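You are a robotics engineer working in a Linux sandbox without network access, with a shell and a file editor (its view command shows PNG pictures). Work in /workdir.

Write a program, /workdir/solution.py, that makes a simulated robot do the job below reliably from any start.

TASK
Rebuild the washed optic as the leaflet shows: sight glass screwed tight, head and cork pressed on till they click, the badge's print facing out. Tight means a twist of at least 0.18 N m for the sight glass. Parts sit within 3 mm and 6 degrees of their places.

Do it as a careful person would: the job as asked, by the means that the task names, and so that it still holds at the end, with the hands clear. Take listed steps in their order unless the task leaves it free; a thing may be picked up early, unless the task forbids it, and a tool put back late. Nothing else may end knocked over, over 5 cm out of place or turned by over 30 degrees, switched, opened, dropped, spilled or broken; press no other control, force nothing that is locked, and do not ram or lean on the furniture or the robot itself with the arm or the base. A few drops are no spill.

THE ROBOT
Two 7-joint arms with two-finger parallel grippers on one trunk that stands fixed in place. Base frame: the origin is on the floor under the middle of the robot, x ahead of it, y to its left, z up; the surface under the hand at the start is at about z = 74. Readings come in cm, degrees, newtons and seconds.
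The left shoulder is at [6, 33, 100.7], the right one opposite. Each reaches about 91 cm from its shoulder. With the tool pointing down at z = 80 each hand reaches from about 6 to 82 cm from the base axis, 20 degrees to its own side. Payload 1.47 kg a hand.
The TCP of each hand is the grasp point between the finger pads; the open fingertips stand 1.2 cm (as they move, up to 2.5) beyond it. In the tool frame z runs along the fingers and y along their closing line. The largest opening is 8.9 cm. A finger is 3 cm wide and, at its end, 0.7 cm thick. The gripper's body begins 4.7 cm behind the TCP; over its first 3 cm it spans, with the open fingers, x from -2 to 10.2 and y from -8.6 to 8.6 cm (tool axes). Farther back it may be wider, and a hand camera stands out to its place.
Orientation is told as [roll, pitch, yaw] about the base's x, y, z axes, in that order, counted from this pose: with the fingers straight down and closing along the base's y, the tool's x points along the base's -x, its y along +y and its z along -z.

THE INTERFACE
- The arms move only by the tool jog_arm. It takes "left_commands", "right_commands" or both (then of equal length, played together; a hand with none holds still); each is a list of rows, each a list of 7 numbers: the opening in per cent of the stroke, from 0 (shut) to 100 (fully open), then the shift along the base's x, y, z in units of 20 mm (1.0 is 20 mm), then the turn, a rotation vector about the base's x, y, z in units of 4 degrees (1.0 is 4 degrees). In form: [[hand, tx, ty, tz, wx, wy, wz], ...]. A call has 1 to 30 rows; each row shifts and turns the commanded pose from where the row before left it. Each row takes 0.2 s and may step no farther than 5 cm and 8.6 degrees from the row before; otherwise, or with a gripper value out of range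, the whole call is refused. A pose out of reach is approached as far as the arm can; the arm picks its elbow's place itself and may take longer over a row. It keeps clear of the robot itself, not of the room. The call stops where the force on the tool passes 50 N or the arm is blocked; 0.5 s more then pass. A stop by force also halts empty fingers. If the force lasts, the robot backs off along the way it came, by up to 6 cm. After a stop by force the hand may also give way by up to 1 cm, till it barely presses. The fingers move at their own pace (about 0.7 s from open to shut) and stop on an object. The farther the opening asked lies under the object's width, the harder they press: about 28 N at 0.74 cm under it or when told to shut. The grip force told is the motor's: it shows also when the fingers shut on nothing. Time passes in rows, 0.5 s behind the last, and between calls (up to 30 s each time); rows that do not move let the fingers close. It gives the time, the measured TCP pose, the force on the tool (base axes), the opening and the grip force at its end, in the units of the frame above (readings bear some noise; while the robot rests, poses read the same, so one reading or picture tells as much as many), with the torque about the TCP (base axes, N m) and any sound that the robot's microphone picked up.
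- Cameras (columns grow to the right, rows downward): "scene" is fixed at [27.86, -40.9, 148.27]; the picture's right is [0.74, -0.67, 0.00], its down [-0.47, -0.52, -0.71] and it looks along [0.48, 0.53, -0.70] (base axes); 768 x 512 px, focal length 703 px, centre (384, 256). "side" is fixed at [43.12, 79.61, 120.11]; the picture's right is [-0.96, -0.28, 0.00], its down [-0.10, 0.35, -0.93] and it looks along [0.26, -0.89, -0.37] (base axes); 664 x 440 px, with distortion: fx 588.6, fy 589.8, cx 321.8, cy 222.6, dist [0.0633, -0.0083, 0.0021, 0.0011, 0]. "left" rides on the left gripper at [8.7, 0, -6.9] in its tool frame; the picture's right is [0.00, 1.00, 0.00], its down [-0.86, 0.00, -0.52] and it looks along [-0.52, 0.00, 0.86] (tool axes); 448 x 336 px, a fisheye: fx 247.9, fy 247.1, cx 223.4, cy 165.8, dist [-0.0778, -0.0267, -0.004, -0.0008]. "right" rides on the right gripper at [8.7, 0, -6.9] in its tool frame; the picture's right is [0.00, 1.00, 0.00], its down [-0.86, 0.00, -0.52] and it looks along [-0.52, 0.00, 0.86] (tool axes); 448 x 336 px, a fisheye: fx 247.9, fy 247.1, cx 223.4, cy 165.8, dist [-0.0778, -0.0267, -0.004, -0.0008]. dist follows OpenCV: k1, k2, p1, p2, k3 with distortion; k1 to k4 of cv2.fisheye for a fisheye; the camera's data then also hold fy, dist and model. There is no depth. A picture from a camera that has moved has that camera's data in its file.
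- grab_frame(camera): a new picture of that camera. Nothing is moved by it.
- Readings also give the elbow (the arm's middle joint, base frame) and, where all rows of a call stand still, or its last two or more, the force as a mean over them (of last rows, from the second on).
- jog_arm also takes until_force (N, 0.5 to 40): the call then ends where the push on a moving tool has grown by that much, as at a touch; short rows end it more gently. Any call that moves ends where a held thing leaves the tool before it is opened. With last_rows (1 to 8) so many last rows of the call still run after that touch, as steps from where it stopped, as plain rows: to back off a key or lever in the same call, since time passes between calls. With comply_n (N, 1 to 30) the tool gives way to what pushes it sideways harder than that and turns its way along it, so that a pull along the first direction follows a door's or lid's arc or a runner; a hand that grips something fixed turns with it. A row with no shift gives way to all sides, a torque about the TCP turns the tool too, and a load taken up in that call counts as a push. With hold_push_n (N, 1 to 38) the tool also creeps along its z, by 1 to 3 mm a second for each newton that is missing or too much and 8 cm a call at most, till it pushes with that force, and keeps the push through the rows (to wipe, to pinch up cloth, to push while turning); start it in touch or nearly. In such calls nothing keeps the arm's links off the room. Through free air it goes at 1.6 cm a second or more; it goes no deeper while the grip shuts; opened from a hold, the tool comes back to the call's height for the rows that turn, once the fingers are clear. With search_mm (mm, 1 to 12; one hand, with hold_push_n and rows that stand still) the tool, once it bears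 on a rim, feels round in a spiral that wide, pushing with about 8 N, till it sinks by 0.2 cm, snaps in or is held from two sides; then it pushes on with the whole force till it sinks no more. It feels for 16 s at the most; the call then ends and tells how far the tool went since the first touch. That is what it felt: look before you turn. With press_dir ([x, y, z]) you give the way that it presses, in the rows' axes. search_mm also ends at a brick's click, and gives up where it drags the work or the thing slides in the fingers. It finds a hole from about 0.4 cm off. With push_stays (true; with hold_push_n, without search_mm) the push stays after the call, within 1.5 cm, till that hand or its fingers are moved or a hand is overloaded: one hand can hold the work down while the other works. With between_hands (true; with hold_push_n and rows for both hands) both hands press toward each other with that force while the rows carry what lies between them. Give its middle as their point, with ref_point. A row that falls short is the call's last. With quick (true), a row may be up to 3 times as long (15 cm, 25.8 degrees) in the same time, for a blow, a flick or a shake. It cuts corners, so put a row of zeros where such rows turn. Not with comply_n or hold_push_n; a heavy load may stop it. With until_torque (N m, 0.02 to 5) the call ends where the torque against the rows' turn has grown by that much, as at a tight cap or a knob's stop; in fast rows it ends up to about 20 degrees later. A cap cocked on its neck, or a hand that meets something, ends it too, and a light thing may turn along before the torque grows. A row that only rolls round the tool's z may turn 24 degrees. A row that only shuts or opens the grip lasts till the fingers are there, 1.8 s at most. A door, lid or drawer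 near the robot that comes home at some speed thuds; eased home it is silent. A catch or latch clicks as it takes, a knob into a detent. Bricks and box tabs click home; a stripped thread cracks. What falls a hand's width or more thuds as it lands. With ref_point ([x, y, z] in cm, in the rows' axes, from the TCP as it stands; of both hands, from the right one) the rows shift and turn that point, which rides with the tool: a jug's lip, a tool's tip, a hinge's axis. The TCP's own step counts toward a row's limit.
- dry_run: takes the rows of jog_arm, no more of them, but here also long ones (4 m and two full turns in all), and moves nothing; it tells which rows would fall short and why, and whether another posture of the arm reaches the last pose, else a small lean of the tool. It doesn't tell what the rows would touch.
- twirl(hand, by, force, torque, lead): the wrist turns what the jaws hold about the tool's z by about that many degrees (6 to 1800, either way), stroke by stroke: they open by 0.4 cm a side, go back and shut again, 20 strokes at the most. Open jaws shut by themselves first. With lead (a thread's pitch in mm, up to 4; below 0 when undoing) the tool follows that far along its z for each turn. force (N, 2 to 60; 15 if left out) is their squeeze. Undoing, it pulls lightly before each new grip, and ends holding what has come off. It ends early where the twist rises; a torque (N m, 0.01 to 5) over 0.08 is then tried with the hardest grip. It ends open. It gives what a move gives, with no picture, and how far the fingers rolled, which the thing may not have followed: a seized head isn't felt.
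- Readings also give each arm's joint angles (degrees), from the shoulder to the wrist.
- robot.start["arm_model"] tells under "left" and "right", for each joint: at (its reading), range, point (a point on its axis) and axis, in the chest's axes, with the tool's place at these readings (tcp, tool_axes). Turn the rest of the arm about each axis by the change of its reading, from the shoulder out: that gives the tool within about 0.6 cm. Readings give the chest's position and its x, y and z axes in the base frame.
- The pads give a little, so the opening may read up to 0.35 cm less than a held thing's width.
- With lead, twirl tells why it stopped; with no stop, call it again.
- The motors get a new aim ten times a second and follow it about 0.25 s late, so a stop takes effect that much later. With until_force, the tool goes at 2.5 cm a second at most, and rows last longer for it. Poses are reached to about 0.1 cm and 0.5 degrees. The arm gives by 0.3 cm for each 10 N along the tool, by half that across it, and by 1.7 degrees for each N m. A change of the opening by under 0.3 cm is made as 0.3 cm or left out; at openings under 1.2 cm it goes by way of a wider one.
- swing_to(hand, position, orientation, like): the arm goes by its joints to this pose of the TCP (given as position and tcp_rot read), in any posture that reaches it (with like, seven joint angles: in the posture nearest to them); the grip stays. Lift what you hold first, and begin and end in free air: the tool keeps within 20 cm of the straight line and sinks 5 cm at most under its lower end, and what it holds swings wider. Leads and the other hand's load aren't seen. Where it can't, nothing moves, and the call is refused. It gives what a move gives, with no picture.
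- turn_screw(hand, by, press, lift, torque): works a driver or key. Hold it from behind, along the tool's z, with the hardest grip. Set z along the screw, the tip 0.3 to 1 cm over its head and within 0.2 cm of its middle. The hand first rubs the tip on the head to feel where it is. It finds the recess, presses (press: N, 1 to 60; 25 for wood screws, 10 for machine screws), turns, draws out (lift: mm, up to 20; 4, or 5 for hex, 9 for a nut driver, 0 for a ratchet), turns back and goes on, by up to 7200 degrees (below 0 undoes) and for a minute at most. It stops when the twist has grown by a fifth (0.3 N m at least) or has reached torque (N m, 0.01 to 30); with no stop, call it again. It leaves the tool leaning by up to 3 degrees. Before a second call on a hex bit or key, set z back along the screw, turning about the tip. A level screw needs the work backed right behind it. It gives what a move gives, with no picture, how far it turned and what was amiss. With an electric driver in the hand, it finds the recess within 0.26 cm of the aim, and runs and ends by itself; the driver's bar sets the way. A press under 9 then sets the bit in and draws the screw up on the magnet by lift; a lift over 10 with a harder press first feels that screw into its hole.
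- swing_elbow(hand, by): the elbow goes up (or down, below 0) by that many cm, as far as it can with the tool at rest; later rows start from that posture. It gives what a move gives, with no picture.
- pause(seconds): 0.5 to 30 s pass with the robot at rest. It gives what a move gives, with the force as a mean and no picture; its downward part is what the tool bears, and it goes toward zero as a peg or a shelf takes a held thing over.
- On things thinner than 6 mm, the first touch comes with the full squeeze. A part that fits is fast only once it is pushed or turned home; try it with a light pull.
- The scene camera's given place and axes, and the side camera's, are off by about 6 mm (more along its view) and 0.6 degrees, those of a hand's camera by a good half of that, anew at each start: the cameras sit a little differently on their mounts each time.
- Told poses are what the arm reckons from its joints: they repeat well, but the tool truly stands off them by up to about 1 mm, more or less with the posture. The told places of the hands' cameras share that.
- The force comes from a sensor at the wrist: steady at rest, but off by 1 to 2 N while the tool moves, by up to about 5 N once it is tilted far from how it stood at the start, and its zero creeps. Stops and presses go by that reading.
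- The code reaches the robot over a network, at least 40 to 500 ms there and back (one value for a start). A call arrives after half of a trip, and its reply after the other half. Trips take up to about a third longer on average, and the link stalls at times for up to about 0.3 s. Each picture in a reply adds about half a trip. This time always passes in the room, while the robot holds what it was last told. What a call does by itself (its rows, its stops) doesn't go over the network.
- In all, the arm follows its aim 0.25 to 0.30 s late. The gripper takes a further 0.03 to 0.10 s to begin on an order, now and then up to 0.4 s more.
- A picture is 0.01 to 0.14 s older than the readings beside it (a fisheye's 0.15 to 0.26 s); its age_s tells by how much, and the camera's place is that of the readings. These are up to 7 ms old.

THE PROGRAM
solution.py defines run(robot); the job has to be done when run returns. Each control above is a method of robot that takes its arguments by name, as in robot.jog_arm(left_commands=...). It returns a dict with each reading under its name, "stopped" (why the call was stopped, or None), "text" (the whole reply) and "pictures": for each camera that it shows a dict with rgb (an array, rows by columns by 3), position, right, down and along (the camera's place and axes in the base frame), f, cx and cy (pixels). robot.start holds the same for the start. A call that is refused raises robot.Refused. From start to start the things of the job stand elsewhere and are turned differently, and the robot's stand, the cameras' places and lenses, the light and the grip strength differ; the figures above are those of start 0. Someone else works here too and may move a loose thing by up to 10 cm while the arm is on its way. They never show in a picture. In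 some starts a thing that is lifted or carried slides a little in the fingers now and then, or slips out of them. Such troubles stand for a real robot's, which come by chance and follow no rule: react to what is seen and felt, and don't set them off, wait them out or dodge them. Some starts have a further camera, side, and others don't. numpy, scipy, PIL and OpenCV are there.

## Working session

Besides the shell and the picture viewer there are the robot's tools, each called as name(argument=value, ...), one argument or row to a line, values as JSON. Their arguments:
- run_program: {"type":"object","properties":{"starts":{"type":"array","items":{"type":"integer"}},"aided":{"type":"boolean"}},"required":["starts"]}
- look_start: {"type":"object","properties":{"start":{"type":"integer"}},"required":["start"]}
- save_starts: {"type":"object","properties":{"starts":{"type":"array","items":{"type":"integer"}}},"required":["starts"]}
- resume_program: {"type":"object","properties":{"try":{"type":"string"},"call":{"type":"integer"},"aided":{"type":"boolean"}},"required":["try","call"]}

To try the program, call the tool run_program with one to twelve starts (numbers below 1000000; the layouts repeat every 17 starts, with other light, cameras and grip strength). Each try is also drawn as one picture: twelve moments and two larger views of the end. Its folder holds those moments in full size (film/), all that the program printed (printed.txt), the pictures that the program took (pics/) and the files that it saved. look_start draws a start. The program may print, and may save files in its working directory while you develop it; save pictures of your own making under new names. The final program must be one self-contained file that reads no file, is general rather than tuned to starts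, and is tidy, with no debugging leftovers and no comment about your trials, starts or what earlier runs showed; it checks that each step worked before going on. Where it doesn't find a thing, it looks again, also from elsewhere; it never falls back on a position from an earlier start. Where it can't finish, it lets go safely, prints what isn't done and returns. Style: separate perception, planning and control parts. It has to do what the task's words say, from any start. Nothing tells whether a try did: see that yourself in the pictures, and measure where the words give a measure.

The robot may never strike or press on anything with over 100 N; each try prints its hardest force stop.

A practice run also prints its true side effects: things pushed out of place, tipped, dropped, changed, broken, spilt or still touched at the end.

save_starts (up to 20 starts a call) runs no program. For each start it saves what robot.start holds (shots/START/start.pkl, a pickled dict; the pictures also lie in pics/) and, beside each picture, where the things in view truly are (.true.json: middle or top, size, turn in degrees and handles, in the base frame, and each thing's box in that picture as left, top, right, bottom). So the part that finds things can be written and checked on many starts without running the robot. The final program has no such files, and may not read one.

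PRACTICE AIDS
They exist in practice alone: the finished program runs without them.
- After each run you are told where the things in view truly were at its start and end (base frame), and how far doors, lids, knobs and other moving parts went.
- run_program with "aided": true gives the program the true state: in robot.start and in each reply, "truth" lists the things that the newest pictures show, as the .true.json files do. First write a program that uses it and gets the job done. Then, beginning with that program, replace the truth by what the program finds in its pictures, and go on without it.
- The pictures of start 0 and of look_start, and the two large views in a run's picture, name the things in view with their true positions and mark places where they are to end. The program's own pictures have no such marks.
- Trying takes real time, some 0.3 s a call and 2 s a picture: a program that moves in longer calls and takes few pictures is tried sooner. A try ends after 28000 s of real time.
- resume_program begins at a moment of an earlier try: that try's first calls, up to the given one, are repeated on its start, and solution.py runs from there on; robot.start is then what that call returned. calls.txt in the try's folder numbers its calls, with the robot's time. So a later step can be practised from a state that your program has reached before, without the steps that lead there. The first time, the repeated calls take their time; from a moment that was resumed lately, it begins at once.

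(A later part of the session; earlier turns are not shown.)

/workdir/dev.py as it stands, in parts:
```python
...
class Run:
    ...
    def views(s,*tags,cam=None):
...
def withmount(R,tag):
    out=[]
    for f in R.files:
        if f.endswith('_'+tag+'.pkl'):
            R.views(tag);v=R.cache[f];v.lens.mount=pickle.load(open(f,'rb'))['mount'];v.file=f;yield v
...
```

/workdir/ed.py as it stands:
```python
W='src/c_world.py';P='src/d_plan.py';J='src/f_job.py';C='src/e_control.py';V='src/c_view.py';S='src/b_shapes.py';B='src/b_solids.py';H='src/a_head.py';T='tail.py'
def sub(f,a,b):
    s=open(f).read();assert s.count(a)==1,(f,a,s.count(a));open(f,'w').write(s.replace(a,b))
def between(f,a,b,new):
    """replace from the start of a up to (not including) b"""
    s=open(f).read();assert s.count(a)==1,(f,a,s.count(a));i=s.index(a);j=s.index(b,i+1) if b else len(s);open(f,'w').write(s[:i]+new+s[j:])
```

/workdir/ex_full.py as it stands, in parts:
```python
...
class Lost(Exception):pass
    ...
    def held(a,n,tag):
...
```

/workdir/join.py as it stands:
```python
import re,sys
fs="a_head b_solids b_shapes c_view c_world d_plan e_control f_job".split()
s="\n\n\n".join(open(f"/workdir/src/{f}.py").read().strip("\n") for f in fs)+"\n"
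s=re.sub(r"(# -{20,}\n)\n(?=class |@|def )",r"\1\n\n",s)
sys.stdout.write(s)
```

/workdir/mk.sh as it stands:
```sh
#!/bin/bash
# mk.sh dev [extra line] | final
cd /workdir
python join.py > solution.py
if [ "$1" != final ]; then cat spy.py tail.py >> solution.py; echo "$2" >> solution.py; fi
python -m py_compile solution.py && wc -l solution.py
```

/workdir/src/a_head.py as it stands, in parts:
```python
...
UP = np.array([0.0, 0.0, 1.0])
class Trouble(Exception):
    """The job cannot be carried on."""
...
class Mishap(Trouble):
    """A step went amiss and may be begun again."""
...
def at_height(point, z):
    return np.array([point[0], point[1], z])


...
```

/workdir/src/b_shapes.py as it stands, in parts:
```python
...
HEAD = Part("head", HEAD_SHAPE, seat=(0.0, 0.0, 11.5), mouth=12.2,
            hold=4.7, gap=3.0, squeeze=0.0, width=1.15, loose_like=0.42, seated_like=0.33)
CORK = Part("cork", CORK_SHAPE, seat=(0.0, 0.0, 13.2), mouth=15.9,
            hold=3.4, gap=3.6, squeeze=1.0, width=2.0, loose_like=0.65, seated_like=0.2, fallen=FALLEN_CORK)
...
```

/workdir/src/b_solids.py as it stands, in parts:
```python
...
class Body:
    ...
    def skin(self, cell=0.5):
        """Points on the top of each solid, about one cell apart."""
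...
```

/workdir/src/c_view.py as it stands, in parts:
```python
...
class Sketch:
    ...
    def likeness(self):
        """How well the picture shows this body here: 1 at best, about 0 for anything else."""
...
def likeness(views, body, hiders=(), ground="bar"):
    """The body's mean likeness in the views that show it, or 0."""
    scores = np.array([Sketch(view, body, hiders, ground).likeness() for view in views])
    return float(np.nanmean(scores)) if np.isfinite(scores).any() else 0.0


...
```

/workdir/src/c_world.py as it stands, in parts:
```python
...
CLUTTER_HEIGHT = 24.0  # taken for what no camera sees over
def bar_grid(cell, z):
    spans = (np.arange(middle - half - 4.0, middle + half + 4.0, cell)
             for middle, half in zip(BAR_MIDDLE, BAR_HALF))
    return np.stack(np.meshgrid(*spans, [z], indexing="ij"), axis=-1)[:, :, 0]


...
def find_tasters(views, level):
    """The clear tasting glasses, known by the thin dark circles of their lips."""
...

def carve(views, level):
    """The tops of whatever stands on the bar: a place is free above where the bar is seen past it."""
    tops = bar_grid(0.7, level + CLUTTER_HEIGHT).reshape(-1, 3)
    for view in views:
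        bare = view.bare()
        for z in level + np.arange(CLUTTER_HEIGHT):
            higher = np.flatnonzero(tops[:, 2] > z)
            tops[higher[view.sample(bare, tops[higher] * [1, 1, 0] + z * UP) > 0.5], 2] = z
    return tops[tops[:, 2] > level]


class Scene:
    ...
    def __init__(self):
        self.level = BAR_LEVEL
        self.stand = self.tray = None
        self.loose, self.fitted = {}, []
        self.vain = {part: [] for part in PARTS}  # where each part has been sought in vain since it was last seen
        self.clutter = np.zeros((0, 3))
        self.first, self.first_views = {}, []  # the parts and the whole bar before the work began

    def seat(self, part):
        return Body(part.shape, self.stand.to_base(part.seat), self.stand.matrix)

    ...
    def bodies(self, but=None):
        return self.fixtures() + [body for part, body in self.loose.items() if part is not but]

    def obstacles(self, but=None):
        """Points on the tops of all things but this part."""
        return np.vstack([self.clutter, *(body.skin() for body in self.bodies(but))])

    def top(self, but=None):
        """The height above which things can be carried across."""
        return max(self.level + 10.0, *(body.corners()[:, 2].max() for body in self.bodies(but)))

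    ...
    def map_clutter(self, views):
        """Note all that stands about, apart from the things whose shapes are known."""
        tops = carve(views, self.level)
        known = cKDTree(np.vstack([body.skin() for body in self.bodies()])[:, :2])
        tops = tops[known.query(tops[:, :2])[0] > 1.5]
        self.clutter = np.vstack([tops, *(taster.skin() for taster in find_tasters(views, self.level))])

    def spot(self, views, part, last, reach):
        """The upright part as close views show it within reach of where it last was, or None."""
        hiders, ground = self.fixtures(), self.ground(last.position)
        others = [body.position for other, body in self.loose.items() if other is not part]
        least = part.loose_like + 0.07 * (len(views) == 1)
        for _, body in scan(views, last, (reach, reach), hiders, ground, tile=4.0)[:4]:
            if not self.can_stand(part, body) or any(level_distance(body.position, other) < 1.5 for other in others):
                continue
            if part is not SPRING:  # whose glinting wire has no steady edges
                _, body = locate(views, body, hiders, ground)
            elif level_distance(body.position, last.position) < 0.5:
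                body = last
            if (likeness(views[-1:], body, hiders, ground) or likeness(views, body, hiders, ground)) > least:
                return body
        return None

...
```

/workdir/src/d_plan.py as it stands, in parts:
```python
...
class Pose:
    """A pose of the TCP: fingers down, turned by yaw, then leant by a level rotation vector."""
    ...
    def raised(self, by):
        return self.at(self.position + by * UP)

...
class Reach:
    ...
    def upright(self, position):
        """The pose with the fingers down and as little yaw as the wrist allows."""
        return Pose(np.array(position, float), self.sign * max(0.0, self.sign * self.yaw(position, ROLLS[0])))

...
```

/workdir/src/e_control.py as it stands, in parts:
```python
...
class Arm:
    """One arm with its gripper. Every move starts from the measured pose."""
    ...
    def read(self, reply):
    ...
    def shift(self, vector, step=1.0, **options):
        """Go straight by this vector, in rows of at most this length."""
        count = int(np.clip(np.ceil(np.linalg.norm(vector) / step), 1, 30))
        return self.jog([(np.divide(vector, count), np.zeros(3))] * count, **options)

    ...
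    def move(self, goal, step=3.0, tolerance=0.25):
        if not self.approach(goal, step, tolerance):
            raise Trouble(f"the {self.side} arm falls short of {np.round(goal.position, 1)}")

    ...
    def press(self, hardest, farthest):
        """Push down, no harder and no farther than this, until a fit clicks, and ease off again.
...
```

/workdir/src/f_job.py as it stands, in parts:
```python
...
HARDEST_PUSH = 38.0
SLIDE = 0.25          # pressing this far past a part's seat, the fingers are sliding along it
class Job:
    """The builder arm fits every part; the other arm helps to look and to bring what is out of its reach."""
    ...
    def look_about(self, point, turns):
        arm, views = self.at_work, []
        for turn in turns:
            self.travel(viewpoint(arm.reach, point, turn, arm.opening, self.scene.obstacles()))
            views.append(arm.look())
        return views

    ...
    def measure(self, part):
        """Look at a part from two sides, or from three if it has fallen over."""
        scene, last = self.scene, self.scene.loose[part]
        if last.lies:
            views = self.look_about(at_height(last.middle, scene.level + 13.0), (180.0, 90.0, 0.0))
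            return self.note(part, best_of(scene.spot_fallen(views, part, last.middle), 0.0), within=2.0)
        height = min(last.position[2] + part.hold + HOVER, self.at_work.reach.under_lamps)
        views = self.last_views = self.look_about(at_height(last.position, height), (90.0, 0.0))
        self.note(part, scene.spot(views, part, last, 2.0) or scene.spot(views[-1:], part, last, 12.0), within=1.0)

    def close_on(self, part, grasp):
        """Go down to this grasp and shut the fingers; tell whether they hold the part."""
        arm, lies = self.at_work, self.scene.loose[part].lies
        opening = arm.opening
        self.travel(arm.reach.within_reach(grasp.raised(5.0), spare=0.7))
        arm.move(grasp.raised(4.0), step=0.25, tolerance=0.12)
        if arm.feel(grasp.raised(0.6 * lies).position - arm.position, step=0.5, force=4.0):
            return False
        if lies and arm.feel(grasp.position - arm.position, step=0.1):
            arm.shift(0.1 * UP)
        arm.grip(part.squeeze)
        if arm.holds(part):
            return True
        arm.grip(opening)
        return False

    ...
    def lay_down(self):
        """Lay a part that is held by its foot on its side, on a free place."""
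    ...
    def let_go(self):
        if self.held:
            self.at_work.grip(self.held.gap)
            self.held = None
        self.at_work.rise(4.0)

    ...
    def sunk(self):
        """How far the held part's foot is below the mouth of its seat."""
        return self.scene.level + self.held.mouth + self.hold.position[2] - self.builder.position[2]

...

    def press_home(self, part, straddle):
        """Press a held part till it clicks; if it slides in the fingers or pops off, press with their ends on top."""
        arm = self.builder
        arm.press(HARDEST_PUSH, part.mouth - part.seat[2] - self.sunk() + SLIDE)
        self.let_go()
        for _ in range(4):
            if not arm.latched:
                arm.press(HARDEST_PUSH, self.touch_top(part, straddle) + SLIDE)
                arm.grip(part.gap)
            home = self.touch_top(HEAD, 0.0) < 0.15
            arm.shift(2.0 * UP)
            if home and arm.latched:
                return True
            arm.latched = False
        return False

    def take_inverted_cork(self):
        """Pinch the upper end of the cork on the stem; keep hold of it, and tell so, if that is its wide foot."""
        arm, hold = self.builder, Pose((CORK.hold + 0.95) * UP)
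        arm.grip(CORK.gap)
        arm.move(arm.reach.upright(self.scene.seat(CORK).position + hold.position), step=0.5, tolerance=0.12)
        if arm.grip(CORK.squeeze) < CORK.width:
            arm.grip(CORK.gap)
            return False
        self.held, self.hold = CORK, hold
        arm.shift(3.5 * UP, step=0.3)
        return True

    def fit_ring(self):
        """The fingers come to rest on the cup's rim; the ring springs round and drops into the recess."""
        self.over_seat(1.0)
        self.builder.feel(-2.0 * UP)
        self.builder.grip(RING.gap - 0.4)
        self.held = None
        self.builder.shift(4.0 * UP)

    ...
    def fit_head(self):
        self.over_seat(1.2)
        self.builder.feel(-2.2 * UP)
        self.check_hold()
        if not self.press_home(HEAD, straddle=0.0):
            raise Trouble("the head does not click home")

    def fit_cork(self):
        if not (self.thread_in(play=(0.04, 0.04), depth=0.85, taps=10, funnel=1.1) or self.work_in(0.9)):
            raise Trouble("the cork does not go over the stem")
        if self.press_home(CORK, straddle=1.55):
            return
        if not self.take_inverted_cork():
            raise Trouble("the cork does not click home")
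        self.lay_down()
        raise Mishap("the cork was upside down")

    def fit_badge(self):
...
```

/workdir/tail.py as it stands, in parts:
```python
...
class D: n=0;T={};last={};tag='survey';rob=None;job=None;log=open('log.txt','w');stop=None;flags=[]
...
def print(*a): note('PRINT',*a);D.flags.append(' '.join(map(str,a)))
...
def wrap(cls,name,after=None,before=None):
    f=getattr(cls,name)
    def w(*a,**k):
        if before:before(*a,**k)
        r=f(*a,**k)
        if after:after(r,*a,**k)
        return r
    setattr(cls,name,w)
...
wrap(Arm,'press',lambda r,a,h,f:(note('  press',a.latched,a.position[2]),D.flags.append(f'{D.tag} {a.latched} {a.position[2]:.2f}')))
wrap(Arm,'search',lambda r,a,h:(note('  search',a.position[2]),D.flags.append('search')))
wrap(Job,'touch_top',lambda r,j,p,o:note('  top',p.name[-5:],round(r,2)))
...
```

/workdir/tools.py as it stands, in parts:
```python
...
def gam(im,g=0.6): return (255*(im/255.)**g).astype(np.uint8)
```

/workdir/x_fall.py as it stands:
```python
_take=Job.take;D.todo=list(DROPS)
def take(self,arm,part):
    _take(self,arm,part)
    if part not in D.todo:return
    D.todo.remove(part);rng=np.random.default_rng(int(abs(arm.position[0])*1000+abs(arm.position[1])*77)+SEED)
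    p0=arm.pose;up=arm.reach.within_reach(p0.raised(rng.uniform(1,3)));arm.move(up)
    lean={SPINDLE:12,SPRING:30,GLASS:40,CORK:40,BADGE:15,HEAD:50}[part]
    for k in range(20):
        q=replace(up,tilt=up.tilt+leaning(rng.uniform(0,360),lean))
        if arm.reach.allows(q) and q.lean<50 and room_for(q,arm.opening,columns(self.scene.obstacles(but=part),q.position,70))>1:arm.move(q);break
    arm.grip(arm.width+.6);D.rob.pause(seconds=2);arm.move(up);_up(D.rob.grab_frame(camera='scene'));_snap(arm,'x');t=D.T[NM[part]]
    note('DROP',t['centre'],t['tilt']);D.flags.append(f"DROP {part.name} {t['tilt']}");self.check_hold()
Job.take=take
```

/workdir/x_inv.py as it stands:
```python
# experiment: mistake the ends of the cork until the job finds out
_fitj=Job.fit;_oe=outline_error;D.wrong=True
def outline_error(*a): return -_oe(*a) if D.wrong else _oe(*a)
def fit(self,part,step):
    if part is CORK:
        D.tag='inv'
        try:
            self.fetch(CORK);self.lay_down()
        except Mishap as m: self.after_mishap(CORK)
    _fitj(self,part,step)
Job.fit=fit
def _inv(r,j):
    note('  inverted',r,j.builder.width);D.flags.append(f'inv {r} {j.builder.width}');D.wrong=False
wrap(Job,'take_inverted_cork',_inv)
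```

View /workdir/o.png

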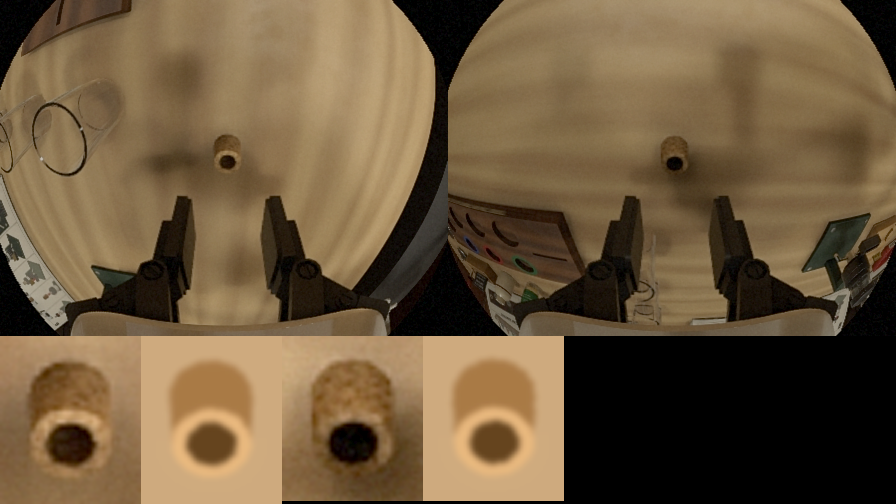

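```bash
cd /workdir && cat > e5.py <<'EOF'
from ed import *
sub(W,'''            if (likeness(views[-1:], body, hiders, ground) or likeness(views, body, hiders, ground)) > least:
                return body
''','''            overall = likeness(views, body, hiders, ground)
            newest = likeness(views[-1:], body, hiders, ground) or overall
            if newest > least - 0.15 * (overall > least):  # a shadow may lie on it in one view
                return body
''')
sub(J,'''        views = self.last_views = self.look_about(at_height(last.position, height), (90.0, 0.0))
''','''        views = self.last_views = self.look_about(at_height(last.position, height), (turn + 90.0, turn))
''')
sub(J,'''        """Look at a part from two sides, or from three if it has fallen over."""
        scene, last = self.scene, self.scene.loose[part]
''','''        """Look at a part from two sides, or from three if it has fallen over; from new ones if that was in vain."""
        scene, last = self.scene, self.scene.loose[part]
        turn = 45.0 * (len(scene.vain[part]) // 2 % 3)
''')
sub(J,'''scene.level + 13.0), (180.0, 90.0, 0.0))
''','''scene.level + 13.0), (turn + 180.0, turn + 90.0, turn))
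''')
sub(J,'''    def press_home(self, part, straddle):
        """Press a held part till it clicks; if it slides in the fingers or pops off, press with their ends on top."""
        arm = self.builder
        arm.press(HARDEST_PUSH, part.mouth - part.seat[2] - self.sunk() + SLIDE)
        self.let_go()
''','''    def press_on(self):
        """Press the held part onto its seat till it clicks or slides in the fingers, and let go."""
        self.builder.press(HARDEST_PUSH, self.held.mouth - self.held.seat[2] - self.sunk() + SLIDE)
        self.let_go()

    def press_home(self, part, straddle):
        """Until a part has clicked and is felt to be home, press on its top with the ends of the fingers."""
        arm = self.builder
''')
s=open(J).read()
a=s.index('''                return True
            arm.latched = False''');b=s.index('    def fit_ring')
s=s[:a]+'''                return
            arm.latched = False
        raise Trouble(f"the {part.name} does not click home")

    def take_inverted_cork(self):
        """Pinch the upper end of the cork on the stem. If that is its wide foot, take it off and tell so."""
        arm = self.builder
        grasp = arm.reach.upright(self.scene.seat(CORK).position + CORK.hold * UP)
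        arm.move(grasp.raised(1.0), step=0.5, tolerance=0.12)
        inverted = arm.grip(CORK.squeeze) > CORK.width + 0.05
        arm.grip(CORK.gap)
        if inverted:
            arm.move(grasp, step=0.5)
            arm.grip(CORK.squeeze)
            self.held, self.hold = CORK, Pose(CORK.hold * UP)
        arm.shift(3.5 * UP, step=0.4)
        return inverted

'''+s[b:]
open(J,'w').write(s)
sub(J,'''        if not self.press_home(HEAD, straddle=0.0):
            raise Trouble("the head does not click home")
''','''        self.press_on()
        self.press_home(HEAD, straddle=0.0)
''')
sub(J,'''        if self.press_home(CORK, straddle=1.55):
            return
        if not self.take_inverted_cork():
            raise Trouble("the cork does not click home")
        self.lay_down()
        raise Mishap("the cork was upside down")
''','''        self.press_on()
        if not self.builder.latched and self.take_inverted_cork():
            self.lay_down()
            raise Mishap("the cork was upside down")
        self.press_home(CORK, straddle=1.55)
''')
sub(T,'''wrap(Arm,'search',''','''_grip=Arm.grip
def grip(a,o):
    import sys
    r=_grip(a,o)
    if sys._getframe(1).f_code.co_name=='take_inverted_cork' and o<2:D.flags.append(f'pinch {r}')
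    return r
Arm.grip=grip
wrap(Arm,'search',''')
EOF
python e5.py; sed -i "s/ex=\[l\[:110\] for l in d\['text'\].split('\\\\n') if not l.startswith((/&'stops so',/" spy.py; grep -c "stops so" spy.py; tail -22 runs/079_start88/log.txt | cut -c1-140;  ./mk.sh dev "$(cat x_inv.py)"
```

```text
1
930   press False 90.45
939   top cork -0.02
963   press False 92.17
971   top head -0.01
978   top cork 0.01
1000   press False 92.17
1007   top head -0.03
1014   top cork -0.01
1037   press False 92.18
1044   top head -0.01
1051   top cork -0.03
1073   press False 92.18
1080   top head -0.02
1089   inverted True 2.2
1098 PRINT Once more: a part has left the fingers.
1137   changed [31. 34.] [ 34. -20.] [ 67. -14.] [ 90. -36.] true [33.4, -20.4, 75.0]
1149   spot 2.5 None None
1149   fallen [ 34.4 -20. ] [(0.74, 41, 94)] [-0.18 -0.07  0.1 ] tilt 93 93.8
1162   spot 2.5 None None
1162   fallen [ 45.25 -16.02] [] None
1184   fallen [ 33.22 -20.46] [(0.74, 43, 94)] [-0.12 -0.08  0.1 ] tilt 93 93.8
1184 PRINT Stopped: the hand cannot get at the cork. Not fitted: cork, badge.
2014 solution.py
```

```bash
cd /workdir && cat > t88.py <<'EOF'
from dev import *
R=Run('/workdir/runs/079_start88')
vs=list(withmount(R,'cork_measure'))[-3:]
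cv2.imwrite('o.png',np.hstack([gam(v.rgb[:,:,::-1],.7) for v in vs]))
first=R.views(*set(os.path.basename(f)[5:-4] for f in R.files if '_survey_' in f))
t=carve(first,74.)
for x in np.arange(30,42,1.4):
    m=(np.abs(t[:,0]-x)<.3)&(np.abs(t[:,1]+20)<8);print(round(x,1),m.sum(),t[m,2].max(initial=74))
EOF
python t88.py
```

```text
30.0 13 98.0
31.4 9 98.0
32.8 0 74.0
34.2 0 74.0
35.6 0 74.0
37.0 0 74.0
38.4 0 74.0
39.8 0 74.0
41.2 0 74.0
```

View /workdir/o.png

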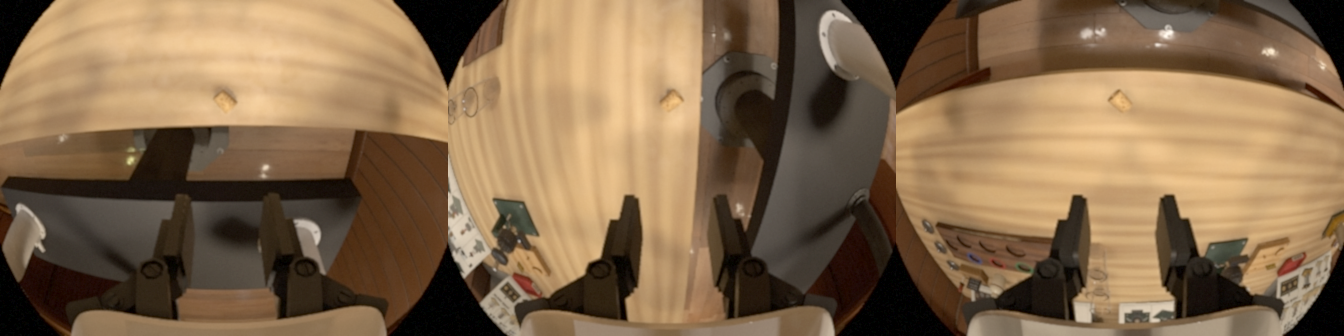

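```bash
cd /workdir && cat > e6.py <<'EOF'
from ed import *
sub(W,'''def carve(views, level):
    """The tops of whatever stands on the bar: a place is free above where the bar is seen past it."""
    tops = bar_grid(0.7, level + CLUTTER_HEIGHT).reshape(-1, 3)
''','''def carve(tops, views, level):
    """Lower the tops of what may stand on the bar: a place is free above where the bar is seen past it."""
    tops = tops.reshape(-1, 3).copy()
''')
sub(W,'''        self.clutter = np.zeros((0, 3))
''','''        self.clutter, self.tasters = np.zeros((0, 3)), []
''')
sub(W,'''for body in self.bodies(but))])

    def top(''','''for body in self.bodies(but) + self.tasters)])

    def top(''')
sub(W,'''        tops = carve(views, self.level)
''','''        tops = carve(bar_grid(0.7, self.level + CLUTTER_HEIGHT), views, self.level)
''')
sub(W,'''        tops = tops[known.query(tops[:, :2])[0] > 1.5]
        self.clutter = np.vstack([tops, *(taster.skin() for taster in find_tasters(views, self.level))])
''','''        self.clutter = tops[known.query(tops[:, :2])[0] > 1.5]
        self.tasters = find_tasters(views, self.level)
''')
sub(J,'''(turn + 180.0, turn + 90.0, turn))
''','''(turn + 180.0, turn + 90.0, turn))
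            scene.clutter = carve(scene.clutter, views, scene.level)
''')
EOF
python e6.py; ./mk.sh dev "$(cat x_inv.py)"
```

```text
2015 solution.py
```

run_program(
  starts=[85,88,91,76],
  aided=true,
)

```text
start 85: the program ran to its end; ended at 1023 s after 553 calls; force stops 0; side effects: none; picture: runs/080_start85/film.png
truly, at the start (base frame, cm): sealing ring middle [63.5, 26.2, 77.2], turned 91.0 degrees; valve spindle middle [69.5, 20.0, 78.3], turned 90.0 degrees; coil spring middle [63.7, 20.0, 77.7], turned 90.0 degrees; measure badge middle [69.5, 25.6, 76.2], turned -90.0 degrees; sight glass middle [65.2, -12.3, 76.1], turned -94.0 degrees; optic head middle [73.6, 8.0, 76.2], turned -17.0 degrees; cork sleeve middle [80.1, 3.7, 75.2], turned 122.0 degrees; tasting glass middle [58.0, -20.5, 77.5], turned 90.0 degrees
truly, at the end (base frame, cm): sealing ring middle [61.6, 7.9, 81.8], turned -16.0 degrees; valve spindle middle [61.5, 8.0, 82.1], turned 85.0 degrees; coil spring middle [61.6, 8.0, 83.5], turned 87.0 degrees; measure badge middle [56.9, 8.0, 81.7], turned -90.0 degrees; sight glass middle [61.5, 8.0, 84.1], turned -15.0 degrees; optic head middle [61.5, 8.0, 87.7], turned -56.0 degrees; cork sleeve middle [61.5, 8.0, 88.4], turned 54.0 degrees; thumb nut middle [62.0, 55.0, 91.2], turned -90.0 degrees; top cover middle [62.0, 60.0, 90.5], turned -90.0 degrees; thumb nut middle [62.0, 65.0, 91.2], turned -90.0 degrees; steel barrel middle [62.0, 60.0, 83.7], turned -90.0 degrees; piston middle [62.0, 60.0, 87.6], turned -90.0 degrees
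1023s taps {'cork': 3, 'badge': 1} ['head True 90.01', 'cork False 89.88', 'pinch 2.19', 'pinch 2.16', 'inv True 2.16', 'Once more: the cork was upside down.', 'cork True 90.61', 'The optic is rebuilt.']

start 88: the program ran to its end; ended at 1247 s after 673 calls; force stops 0; side effects: none; picture: runs/080_start88/film.png
truly, at the start (base frame, cm): sealing ring middle [68.7, 20.8, 77.2], turned 90.0 degrees; valve spindle middle [74.5, 15.0, 78.3], turned 90.0 degrees; coil spring middle [68.7, 15.0, 77.7], turned 90.0 degrees; measure badge middle [74.5, 20.6, 76.2], turned -90.0 degrees; sight glass middle [60.4, -4.8, 76.1], turned 44.0 degrees; optic head middle [78.2, -1.0, 76.2], turned -165.0 degrees; cork sleeve middle [66.5, -13.8, 75.2], turned -28.0 degrees; thumb nut middle [67.0, 60.0, 91.2], turned -90.0 degrees; top cover middle [67.0, 55.0, 90.5], turned -90.0 degrees; thumb nut middle [67.0, 50.0, 91.2], turned -90.0 degrees; tasting glass middle [63.0, -25.5, 77.5], turned 90.0 degrees; steel barrel middle [67.0, 55.0, 83.7], turned -90.0 degrees; piston middle [67.0, 55.0, 87.6], turned -90.0 degrees
truly, at the end (base frame, cm): sealing ring middle [66.5, 3.0, 81.8], turned 81.0 degrees; valve spindle middle [66.5, 3.0, 82.1], turned 90.0 degrees; coil spring middle [66.5, 3.0, 83.5], turned 90.0 degrees; measure badge middle [61.9, 3.0, 81.7], turned -90.0 degrees; sight glass middle [66.5, 3.0, 84.1], turned -16.0 degrees; optic head middle [66.5, 3.0, 87.7], turned 21.0 degrees; cork sleeve middle [66.5, 3.0, 88.4], turned 53.0 degrees; thumb nut middle [67.0, 50.0, 91.2], turned -90.0 degrees; thumb nut middle [67.0, 60.0, 91.2], turned -90.0 degrees; top cover middle [67.0, 55.0, 90.5], turned -90.0 degrees
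1247s taps {'cork': 3} ['head True 90.19', 'cork False 89.91', 'pinch 2.09', 'pinch 2.05', 'inv True 2.05', 'Once more: the cork was upside down.', 'Once more: a part has left the fingers.', 'Once more: the cork has been moved.', 'Once more: the cork has been moved.', 'Once more: the cork is not where it was.', 'cork True 90.66', 'The optic is rebuilt.']

start 91: the program ran to its end; ended at 1158 s after 498 calls; force stops 0; side effects: none; picture: runs/080_start91/film.png
truly, at the start (base frame, cm): sealing ring middle [62.9, 25.4, 77.1], turned 97.0 degrees; valve spindle middle [69.5, 20.0, 78.3], turned 90.0 degrees; coil spring middle [63.7, 20.0, 77.7], turned 90.0 degrees; measure badge middle [69.5, 25.6, 76.2], turned -90.0 degrees; sight glass middle [50.4, 11.3, 76.1], turned -24.0 degrees; optic head middle [76.8, 28.2, 76.2], turned 33.0 degrees; cork sleeve middle [75.5, -0.5, 75.2], turned 165.0 degrees; thumb nut middle [62.0, 55.0, 91.2], turned -90.0 degrees; top cover middle [62.0, 60.0, 90.5], turned -90.0 degrees; thumb nut middle [62.0, 65.0, 91.2], turned -90.0 degrees; steel barrel middle [62.0, 60.0, 83.7], turned -90.0 degrees; piston middle [62.0, 60.0, 87.6], turned -90.0 degrees; tasting glass middle [58.0, -20.5, 77.5], turned 90.0 degrees; valve cage middle [62.0, 60.0, 78.7], turned -90.0 degrees; tasting glass middle [66.8, -20.5, 77.5], turned 90.0 degrees
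truly, at the end (base frame, cm): sealing ring middle [61.5, 8.0, 81.8], turned 72.0 degrees; valve spindle middle [61.5, 8.0, 82.1], turned 85.0 degrees; coil spring middle [61.5, 8.0, 83.5], turned 88.0 degrees; measure badge middle [56.9, 8.0, 81.7], turned -90.0 degrees; sight glass middle [61.5, 8.0, 84.1], turned -23.0 degrees; optic head middle [61.5, 8.0, 87.7], turned -38.0 degrees; cork sleeve middle [61.5, 8.0, 88.4], turned 164.0 degrees; thumb nut middle [62.0, 55.0, 91.2], turned -90.0 degrees; top cover middle [62.0, 60.0, 90.5], turned -90.0 degrees; thumb nut middle [62.0, 65.0, 91.2], turned -90.0 degrees; steel barrel middle [62.0, 60.0, 83.7], turned -90.0 degrees; piston middle [62.0, 60.0, 87.6], turned -90.0 degrees
1158s taps {'cork': 5, 'badge': 1} ['ring lean 17', 'head True 90.17', 'cork False 90.26', 'pinch 2.21', 'pinch 2.18', 'inv True 2.18', 'Once more: the cork was upside down.', 'cork True 90.60', 'The optic is rebuilt.']

start 76: the program ran to its end; ended at 844 s after 454 calls; force stops 0; side effects: none; picture: runs/080_start76/film.png
truly, at the start (base frame, cm): sealing ring middle [58.7, 6.8, 77.1], turned 79.0 degrees; valve spindle middle [64.5, 0.0, 78.3], turned 90.0 degrees; coil spring middle [58.7, 0.0, 77.7], turned 90.0 degrees; measure badge middle [64.5, 5.6, 76.2], turned -90.0 degrees; sight glass middle [67.8, -5.4, 76.1], turned 64.0 degrees; optic head middle [68.1, -15.6, 76.2], turned 18.0 degrees; cork sleeve middle [51.0, -3.4, 75.2], turned 94.0 degrees; thumb nut middle [57.0, 35.0, 91.2], turned -90.0 degrees; tasting glass middle [53.0, -40.5, 77.5], turned 90.0 degrees; top cover middle [57.0, 40.0, 90.5], turned -90.0 degrees; tasting glass middle [61.8, -40.5, 77.5], turned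 90.0 degrees; thumb nut middle [57.0, 45.0, 91.2], turned -90.0 degrees; steel barrel middle [57.0, 40.0, 83.7], turned -90.0 degrees; piston middle [57.0, 40.0, 87.6], turned -90.0 degrees
truly, at the end (base frame, cm): sealing ring middle [56.4, -11.9, 81.8], turned 165.0 degrees; valve spindle middle [56.5, -12.0, 82.1], turned 90.0 degrees; coil spring middle [56.5, -11.9, 83.5], turned 101.0 degrees; measure badge middle [51.9, -11.9, 81.7], turned -90.0 degrees; sight glass middle [56.5, -12.0, 84.1], turned 95.0 degrees; optic head middle [56.5, -12.0, 87.7], turned 107.0 degrees; cork sleeve middle [56.5, -12.0, 88.4], turned 161.0 degrees; thumb nut middle [57.0, 45.0, 91.2], turned -90.0 degrees; top cover middle [57.0, 40.0, 90.5], turned -90.0 degrees; thumb nut middle [57.0, 35.0, 91.2], turned -90.0 degrees; steel barrel middle [57.0, 40.0, 83.7], turned -90.0 degrees; piston middle [57.0, 40.0, 87.6], turned -90.0 degrees; tasting glass middle [53.0, -40.5, 77.5], turned 90.0 degrees; valve cage middle [57.0, 40.0, 78.7], turned -90.0 degrees
844s taps {'spindle': 1, 'cork': 3} ['head True 90.13', 'cork False 90.30', 'pinch 2.18', 'pinch 2.15', 'inv True 2.15', 'Once more: the cork was upside down.', 'cork True 90.42', 'The optic is rebuilt.']
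```

```bash
cd /workdir && cat > x_gauge.py <<'EOF'
_po=Job.press_on
def press_on(self):
    part=self.held;w=self.builder.width;_po(self)
    if part is CORK and self.builder.latched:
        arm=self.builder;arm.move(arm.reach.upright(self.scene.seat(CORK).position+(CORK.hold+1)*UP),step=.5,tolerance=.12)
        D.flags.append(f'held {w} gauge {arm.grip(CORK.squeeze)}');arm.grip(CORK.gap);arm.shift(3.5*UP)
Job.press_on=press_on
EOF
./mk.sh dev "DROPS=(SPINDLE,GLASS,CORK);SEED=5
$(cat x_fall.py x_gauge.py)"
```

```text
2022 solution.py
```

run_program(
  starts=[68,76,87,90],
  aided=true,
)

```text
start 68: the program ran to its end; ended at 687 s after 345 calls; force stops 0; side effects: none; picture: runs/081_start68/film.png
truly, at the start (base frame, cm): sealing ring middle [63.5, 26.2, 77.2], turned 91.0 degrees; valve spindle middle [69.5, 20.0, 78.3], turned 90.0 degrees; coil spring middle [63.7, 20.0, 77.7], turned 90.0 degrees; measure badge middle [69.5, 25.6, 76.2], turned -90.0 degrees; sight glass middle [65.2, -12.3, 76.1], turned -94.0 degrees; optic head middle [73.6, 8.0, 76.2], turned -17.0 degrees; cork sleeve middle [80.1, 3.7, 75.2], turned 122.0 degrees; tasting glass middle [58.0, -20.5, 77.5], turned 90.0 degrees; tasting glass middle [66.8, -20.5, 77.5], turned 90.0 degrees; thumb nut middle [62.0, 55.0, 91.2], turned -90.0 degrees; tasting glass middle [75.6, -20.5, 77.5], turned 90.0 degrees; red miniature middle [75.5, -29.0, 79.3], turned -90.0 degrees
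truly, at the end (base frame, cm): sealing ring middle [61.4, 8.0, 81.8], turned -17.0 degrees; valve spindle middle [61.5, 8.0, 82.1], turned -121.0 degrees; coil spring middle [61.4, 8.0, 83.5], turned 87.0 degrees; measure badge middle [69.5, 25.6, 76.2], turned -90.0 degrees; sight glass middle [62.6, -17.7, 76.0], turned -42.0 degrees; optic head middle [73.6, 8.0, 76.2], turned -17.0 degrees; cork sleeve middle [80.1, 3.7, 75.2], turned 122.0 degrees; thumb nut middle [62.0, 55.0, 91.2], turned -90.0 degrees; top cover middle [62.0, 60.0, 90.5], turned -90.0 degrees; thumb nut middle [62.0, 65.0, 91.2], turned -90.0 degrees; steel barrel middle [62.0, 60.0, 83.7], turned -90.0 degrees; piston middle [62.0, 60.0, 87.6], turned -90.0 degrees
687s taps {} ['DROP valve spindle 81', 'Once more: the valve spindle is not in the fingers.', 'SLID valve spindle [ 3.16 -0.06  3.82]', 'DROP sight glass 95', 'Once more: the sight glass is not in the fingers.', 'Stopped: the hand cannot get at the sight glass. Not fitted: sight glass, head, cork, badge.']

start 76: the program ran to its end; ended at 475 s after 239 calls; force stops 0; side effects: none; picture: runs/081_start76/film.png
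truly, at the start (base frame, cm): sealing ring middle [58.7, 6.8, 77.1], turned 79.0 degrees; valve spindle middle [64.5, 0.0, 78.3], turned 90.0 degrees; coil spring middle [58.7, 0.0, 77.7], turned 90.0 degrees; measure badge middle [64.5, 5.6, 76.2], turned -90.0 degrees; sight glass middle [67.8, -5.4, 76.1], turned 64.0 degrees; optic head middle [68.1, -15.6, 76.2], turned 18.0 degrees; cork sleeve middle [51.0, -3.4, 75.2], turned 94.0 degrees; thumb nut middle [57.0, 35.0, 91.2], turned -90.0 degrees; tasting glass middle [53.0, -40.5, 77.5], turned 90.0 degrees; top cover middle [57.0, 40.0, 90.5], turned -90.0 degrees; tasting glass middle [61.8, -40.5, 77.5], turned 90.0 degrees; thumb nut middle [57.0, 45.0, 91.2], turned -90.0 degrees; steel barrel middle [57.0, 40.0, 83.7], turned -90.0 degrees; piston middle [57.0, 40.0, 87.6], turned -90.0 degrees
truly, at the end (base frame, cm): sealing ring middle [56.5, -11.9, 81.8], turned 164.0 degrees; valve spindle middle [60.7, -9.6, 75.5], turned -41.0 degrees; coil spring middle [58.7, 0.0, 77.7], turned 90.0 degrees; measure badge middle [64.5, 5.6, 76.2], turned -90.0 degrees; sight glass middle [67.8, -5.4, 76.1], turned 64.0 degrees; optic head middle [68.1, -15.6, 76.2], turned 18.0 degrees; cork sleeve middle [51.0, -3.4, 75.2], turned 94.0 degrees; thumb nut middle [57.0, 45.0, 91.2], turned -90.0 degrees; top cover middle [57.0, 40.0, 90.5], turned -90.0 degrees; thumb nut middle [57.0, 35.0, 91.2], turned -90.0 degrees; steel barrel middle [57.0, 40.0, 83.7], turned -90.0 degrees; piston middle [57.0, 40.0, 87.6], turned -90.0 degrees; tasting glass middle [53.0, -40.5, 77.5], turned 90.0 degrees; valve cage middle [57.0, 40.0, 78.7], turned -90.0 degrees
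475s taps {} ['DROP valve spindle 101', 'Once more: the valve spindle is not in the fingers.', 'Once more: the valve spindle is not where it was.', 'Stopped: the valve spindle is not to be seen. Not fitted: valve spindle, spring, sight glass, head, cork, badge.']

start 87: the program ran to its end; ended at 1488 s after 788 calls; force stops 0; side effects: none; picture: runs/081_start87/film.png
truly, at the start (base frame, cm): sealing ring middle [59.3, 20.7, 77.2], turned 83.0 degrees; valve spindle middle [64.5, 15.0, 78.3], turned 90.0 degrees; coil spring middle [58.7, 15.0, 77.7], turned 90.0 degrees; measure badge middle [64.5, 20.6, 76.2], turned -90.0 degrees; sight glass middle [47.0, -1.8, 76.1], turned -75.0 degrees; optic head middle [59.3, -10.9, 76.2], turned -157.0 degrees; cork sleeve middle [58.6, -5.3, 75.2], turned 92.0 degrees; tasting glass middle [53.0, -25.5, 77.5], turned 90.0 degrees; thumb nut middle [57.0, 50.0, 91.2], turned -90.0 degrees; tasting glass middle [61.8, -25.5, 77.5], turned 90.0 degrees; top cover middle [57.0, 55.0, 90.5], turned -90.0 degrees; tasting glass middle [70.6, -25.5, 77.5], turned 90.0 degrees; steel barrel middle [57.0, 55.0, 83.7], turned -90.0 degrees; piston middle [57.0, 55.0, 87.6], turned -90.0 degrees; red miniature middle [70.5, -34.0, 79.3], turned -90.0 degrees; thumb nut middle [57.0, 60.0, 91.2], turned -90.0 degrees
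truly, at the end (base frame, cm): sealing ring middle [56.4, 3.0, 81.8], turned -97.0 degrees; valve spindle middle [56.5, 3.0, 82.1], turned -40.0 degrees; coil spring middle [56.6, 3.0, 83.5], turned 109.0 degrees; measure badge middle [64.5, 20.6, 76.2], turned -90.0 degrees; sight glass middle [56.5, 3.0, 84.1], turned 48.0 degrees; optic head middle [56.5, 3.0, 87.7], turned 108.0 degrees; cork sleeve middle [57.8, -3.7, 75.0], turned 51.0 degrees; thumb nut middle [57.0, 50.0, 91.2], turned -90.0 degrees; thumb nut middle [57.0, 60.0, 91.2], turned -90.0 degrees; top cover middle [57.0, 55.0, 90.5], turned -90.0 degrees; steel barrel middle [57.0, 55.0, 83.7], turned -90.0 degrees; piston middle [57.0, 55.0, 87.6], turned -90.0 degrees; valve cage middle [57.0, 55.0, 78.7], turned -90.0 degrees; flight board middle [56.0, -50.0, 75.1], turned -90.0 degrees
1488s taps {} ['DROP valve spindle 103', 'Once more: the valve spindle is not in the fingers.', 'DROP sight glass 0', 'Once more: the sight glass is not in the fingers.', 'head True 90.16', 'DROP cork 93', 'Once more: the cork is not in the fingers.', 'Once more: the cork is not where it was.', 'Once more: the cork is not where it was.', 'Once more: the cork has been moved.', 'Once more: the cork has been moved.', 'Once more: the fingers have missed the cork.', 'Once more: the cork is not where it was.', 'Once more: the cork is not where it was.', 'Once more: the cork has been moved.', 'Once more: the cork has been moved.', 'Stopped: the cork could not be fitted. Not fitted: cork, badge.']

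start 90: the program ran to its end; ended at 1461 s after 821 calls; force stops 0; side effects: none; picture: runs/081_start90/film.png
truly, at the start (base frame, cm): sealing ring middle [60.7, 21.1, 77.0], turned 96.0 degrees; valve spindle middle [64.5, 15.0, 78.3], turned 90.0 degrees; coil spring middle [58.7, 15.0, 77.7], turned 90.0 degrees; measure badge middle [64.5, 20.6, 76.2], turned -90.0 degrees; sight glass middle [45.6, 3.5, 76.1], turned 42.0 degrees; optic head middle [47.4, -7.4, 76.2], turned -39.0 degrees; cork sleeve middle [55.9, -10.7, 75.2], turned 59.0 degrees; tasting glass middle [53.0, -25.5, 77.5], turned 90.0 degrees; tasting glass middle [61.8, -25.5, 77.5], turned 90.0 degrees; thumb nut middle [57.0, 50.0, 91.2], turned -90.0 degrees; tasting glass middle [70.6, -25.5, 77.5], turned 90.0 degrees; red miniature middle [70.5, -34.0, 79.3], turned -90.0 degrees; top cover middle [57.0, 55.0, 90.5], turned -90.0 degrees; blue miniature middle [70.5, -40.6, 79.3], turned -90.0 degrees; steel barrel middle [57.0, 55.0, 83.7], turned -90.0 degrees; thumb nut middle [57.0, 60.0, 91.2], turned -90.0 degrees
truly, at the end (base frame, cm): sealing ring middle [56.5, 3.1, 81.8], turned 83.0 degrees; valve spindle middle [56.5, 3.0, 82.1], turned -54.0 degrees; coil spring middle [56.4, 3.0, 83.5], turned 90.0 degrees; measure badge middle [51.9, 3.1, 81.7], turned -90.0 degrees; sight glass middle [56.5, 3.0, 84.1], turned 119.0 degrees; optic head middle [56.5, 3.0, 87.7], turned -37.0 degrees; cork sleeve middle [56.5, 3.0, 88.4], turned -126.0 degrees; thumb nut middle [57.0, 50.0, 91.2], turned -90.0 degrees; thumb nut middle [57.0, 60.0, 91.2], turned -90.0 degrees; top cover middle [57.0, 55.0, 90.5], turned -90.0 degrees; steel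 barrel middle [57.0, 55.0, 83.7], turned -90.0 degrees; piston middle [57.0, 55.0, 87.6], turned -90.0 degrees; valve cage middle [57.0, 55.0, 78.7], turned -90.0 degrees; flight board middle [56.0, -50.0, 75.1], turned -90.0 degrees
1460s taps {'spindle': 3, 'cork': 4, 'badge': 3} ['SLID valve spindle [-0.03 -0.03  0.85]', 'DROP valve spindle 97', 'Once more: the valve spindle is not in the fingers.', 'Once more: the fingers have missed the valve spindle.', 'Once more: the fingers have missed the valve spindle.', 'SLID valve spindle [ 4.13 -0.08  3.86]', 'DROP sight glass 95', 'Once more: the sight glass is not in the fingers.', 'head True 90.27', 'DROP cork 93', 'Once more: the cork is not in the fingers.', 'Once more: a part has left the fingers.', 'cork False 90.42', 'pinch 2.08', 'pinch 2.08', 'Once more: the cork was upside down.', 'cork True 90.70', 'held 2.05 gauge 1.92', 'search', 'The optic is rebuilt.']
```

```bash
cd /workdir && grep -A100 "STEP cork" runs/081_start90/log.txt | cut -c1-120 | grep -v "None$" | head -24; echo; grep -A200 "STEP cork" runs/081_start87/log.txt | cut -c1-120 | grep -v "None$\|changed"| head -60
```

```text
873 STEP cork
884   spot 2.0 [ 0.16 -0.09  0.03] tilt 0 0.0 0.81
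893   took left yaw 0 lean 0 [-0.02  0.    3.45]
893   inhand lift [0.17 0.02 0.01] tilt 0 w 2.05 g 26.7 
901 DROP [56.9, -13.5, 75.0] 93
901 PRINT Once more: the cork is not in the fingers.
939   changed [ 56. -11.] [62. 20.] true [56.9, -13.5, 75.0]
952   fallen [ 56.4 -10.8] [(0.7, -151, 94)] [-0.01 -0.14  0.05] tilt 93 93.8
979   fallen [ 56.89 -13.65] [(0.76, -150, 94)] [-0.02 -0.04  0.05] tilt 93 93.8
999   took left yaw 180 lean 90 [-1.83 -0.    2.34]
999   inhand lift [-0.06  0.02  0.07] tilt 94 w 2.08 g 27.1 
1003 PRINT Once more: a part has left the fingers.
1044   changed [ 63. -20.] [61. 22.] [ 56. -11.] true [63.3, -20.1, 75.2]
1066   spot 2.5 [-0.04 -0.05  0.03] tilt 180 0.0 0.83
1136   spot 2.0 [-0.03 -0.06  0.03] tilt 180 0.0 0.82
1151   took right yaw -92 lean 0 [-0.   -0.03  3.41]
1151   inhand lift [0.09 0.07 0.01] tilt 180 w 2.08 g 27.7 
1189   spot 2.0 [-0.03  0.    0.03] tilt 180 0.0 0.8
1198   took left yaw 0 lean 0 [-0.08  0.    3.44]
1198   inhand lift [-0.05  0.02  0.02] tilt 180 w 2.08 g 28.5 
1203   inhand over [-0.04 -0.04  0.03] tilt 180 w 2.08 g 27.7 
1207   blocked [0. 0.] [-0.02 -0.04 -1.22]
1212   blocked [0.03 0.03] [ 0.05  0.   -1.17]
1216   blocked [-0.06  0.04] [-0.12 -0.02 -1.29]

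684 STEP cork
696   spot 2.0 [-0.05  0.03  0.02] tilt 0 0.0 0.85
711   took left yaw 84 lean 0 [-0.   -0.04  3.33]
711   inhand lift [-0.02 -0.09  0.02] tilt 0 w 2.04 g 26.0 
720 DROP [57.8, -3.7, 75.0] 93
720 PRINT Once more: the cork is not in the fingers.
775   fallen [59.2 -5.2] [(0.63, 144, 94)] [-0.17 -0.03  0.04] tilt 93 93.8
804   fallen [59.6  9.2] [(0.78, -180, 94)] [-0.84 16.74  0.04] tilt 93 93.8
827 PRINT Once more: the cork is not where it was.
930   fallen [60.   8.8] [(0.78, 178, 94)] [-0.81 16.83  0.04] tilt 93 93.8
967 PRINT Once more: the cork is not where it was.
1072   fallen [60.   8.8] [(0.78, -180, 94)] [-0.78 16.8   0.04] tilt 93 93.8
1112   fallen [57.01 13.1 ] [(0.64, 163, 94)] [ 0.12 19.45  2.24] tilt 93 93.8
1112 PRINT Once more: the cork has been moved.
1138   fallen [57.91 15.75] [(0.65, 163, 94)] [ 0.28 23.74  2.24] tilt 93 93.8
1138 PRINT Once more: the cork has been moved.
1167   fallen [58.07 20.04] [(0.62, -12, 94)] [ 0.78 25.44  2.24] tilt 93 93.8
1185 PRINT Once more: the fingers have missed the cork.
1205 PRINT Once more: the cork is not where it was.
1282   fallen [58.8 20.4] [(0.63, 79, 94)] [ 0.26 24.08  2.24] tilt 93 93.8
1298   fallen [59.6  9.2] [(0.81, -180, 94)] [-0.79 16.76  0.04] tilt 93 93.8
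1320 PRINT Once more: the cork is not where it was.
1394   fallen [59.6  9.2] [(0.77, 180, 94)] [-0.79 16.73  0.04] tilt 93 93.8
1408   fallen [58.59 21.74] [(0.66, 65, 94)] [-0.09 24.79  2.24] tilt 93 93.8
1448   fallen [57.   13.03] [(0.62, 175, 94)] [ 0.02 19.28  2.24] tilt 93 93.8
1448 PRINT Once more: the cork has been moved.
1474   fallen [57.81 15.58] [(0.63, -18, 94)] [ 0.26 23.62  2.24] tilt 93 93.8
1474 PRINT Once more: the cork has been moved.
1479 PRINT Stopped: the cork could not be fitted. Not fitted: cork, badge.
```

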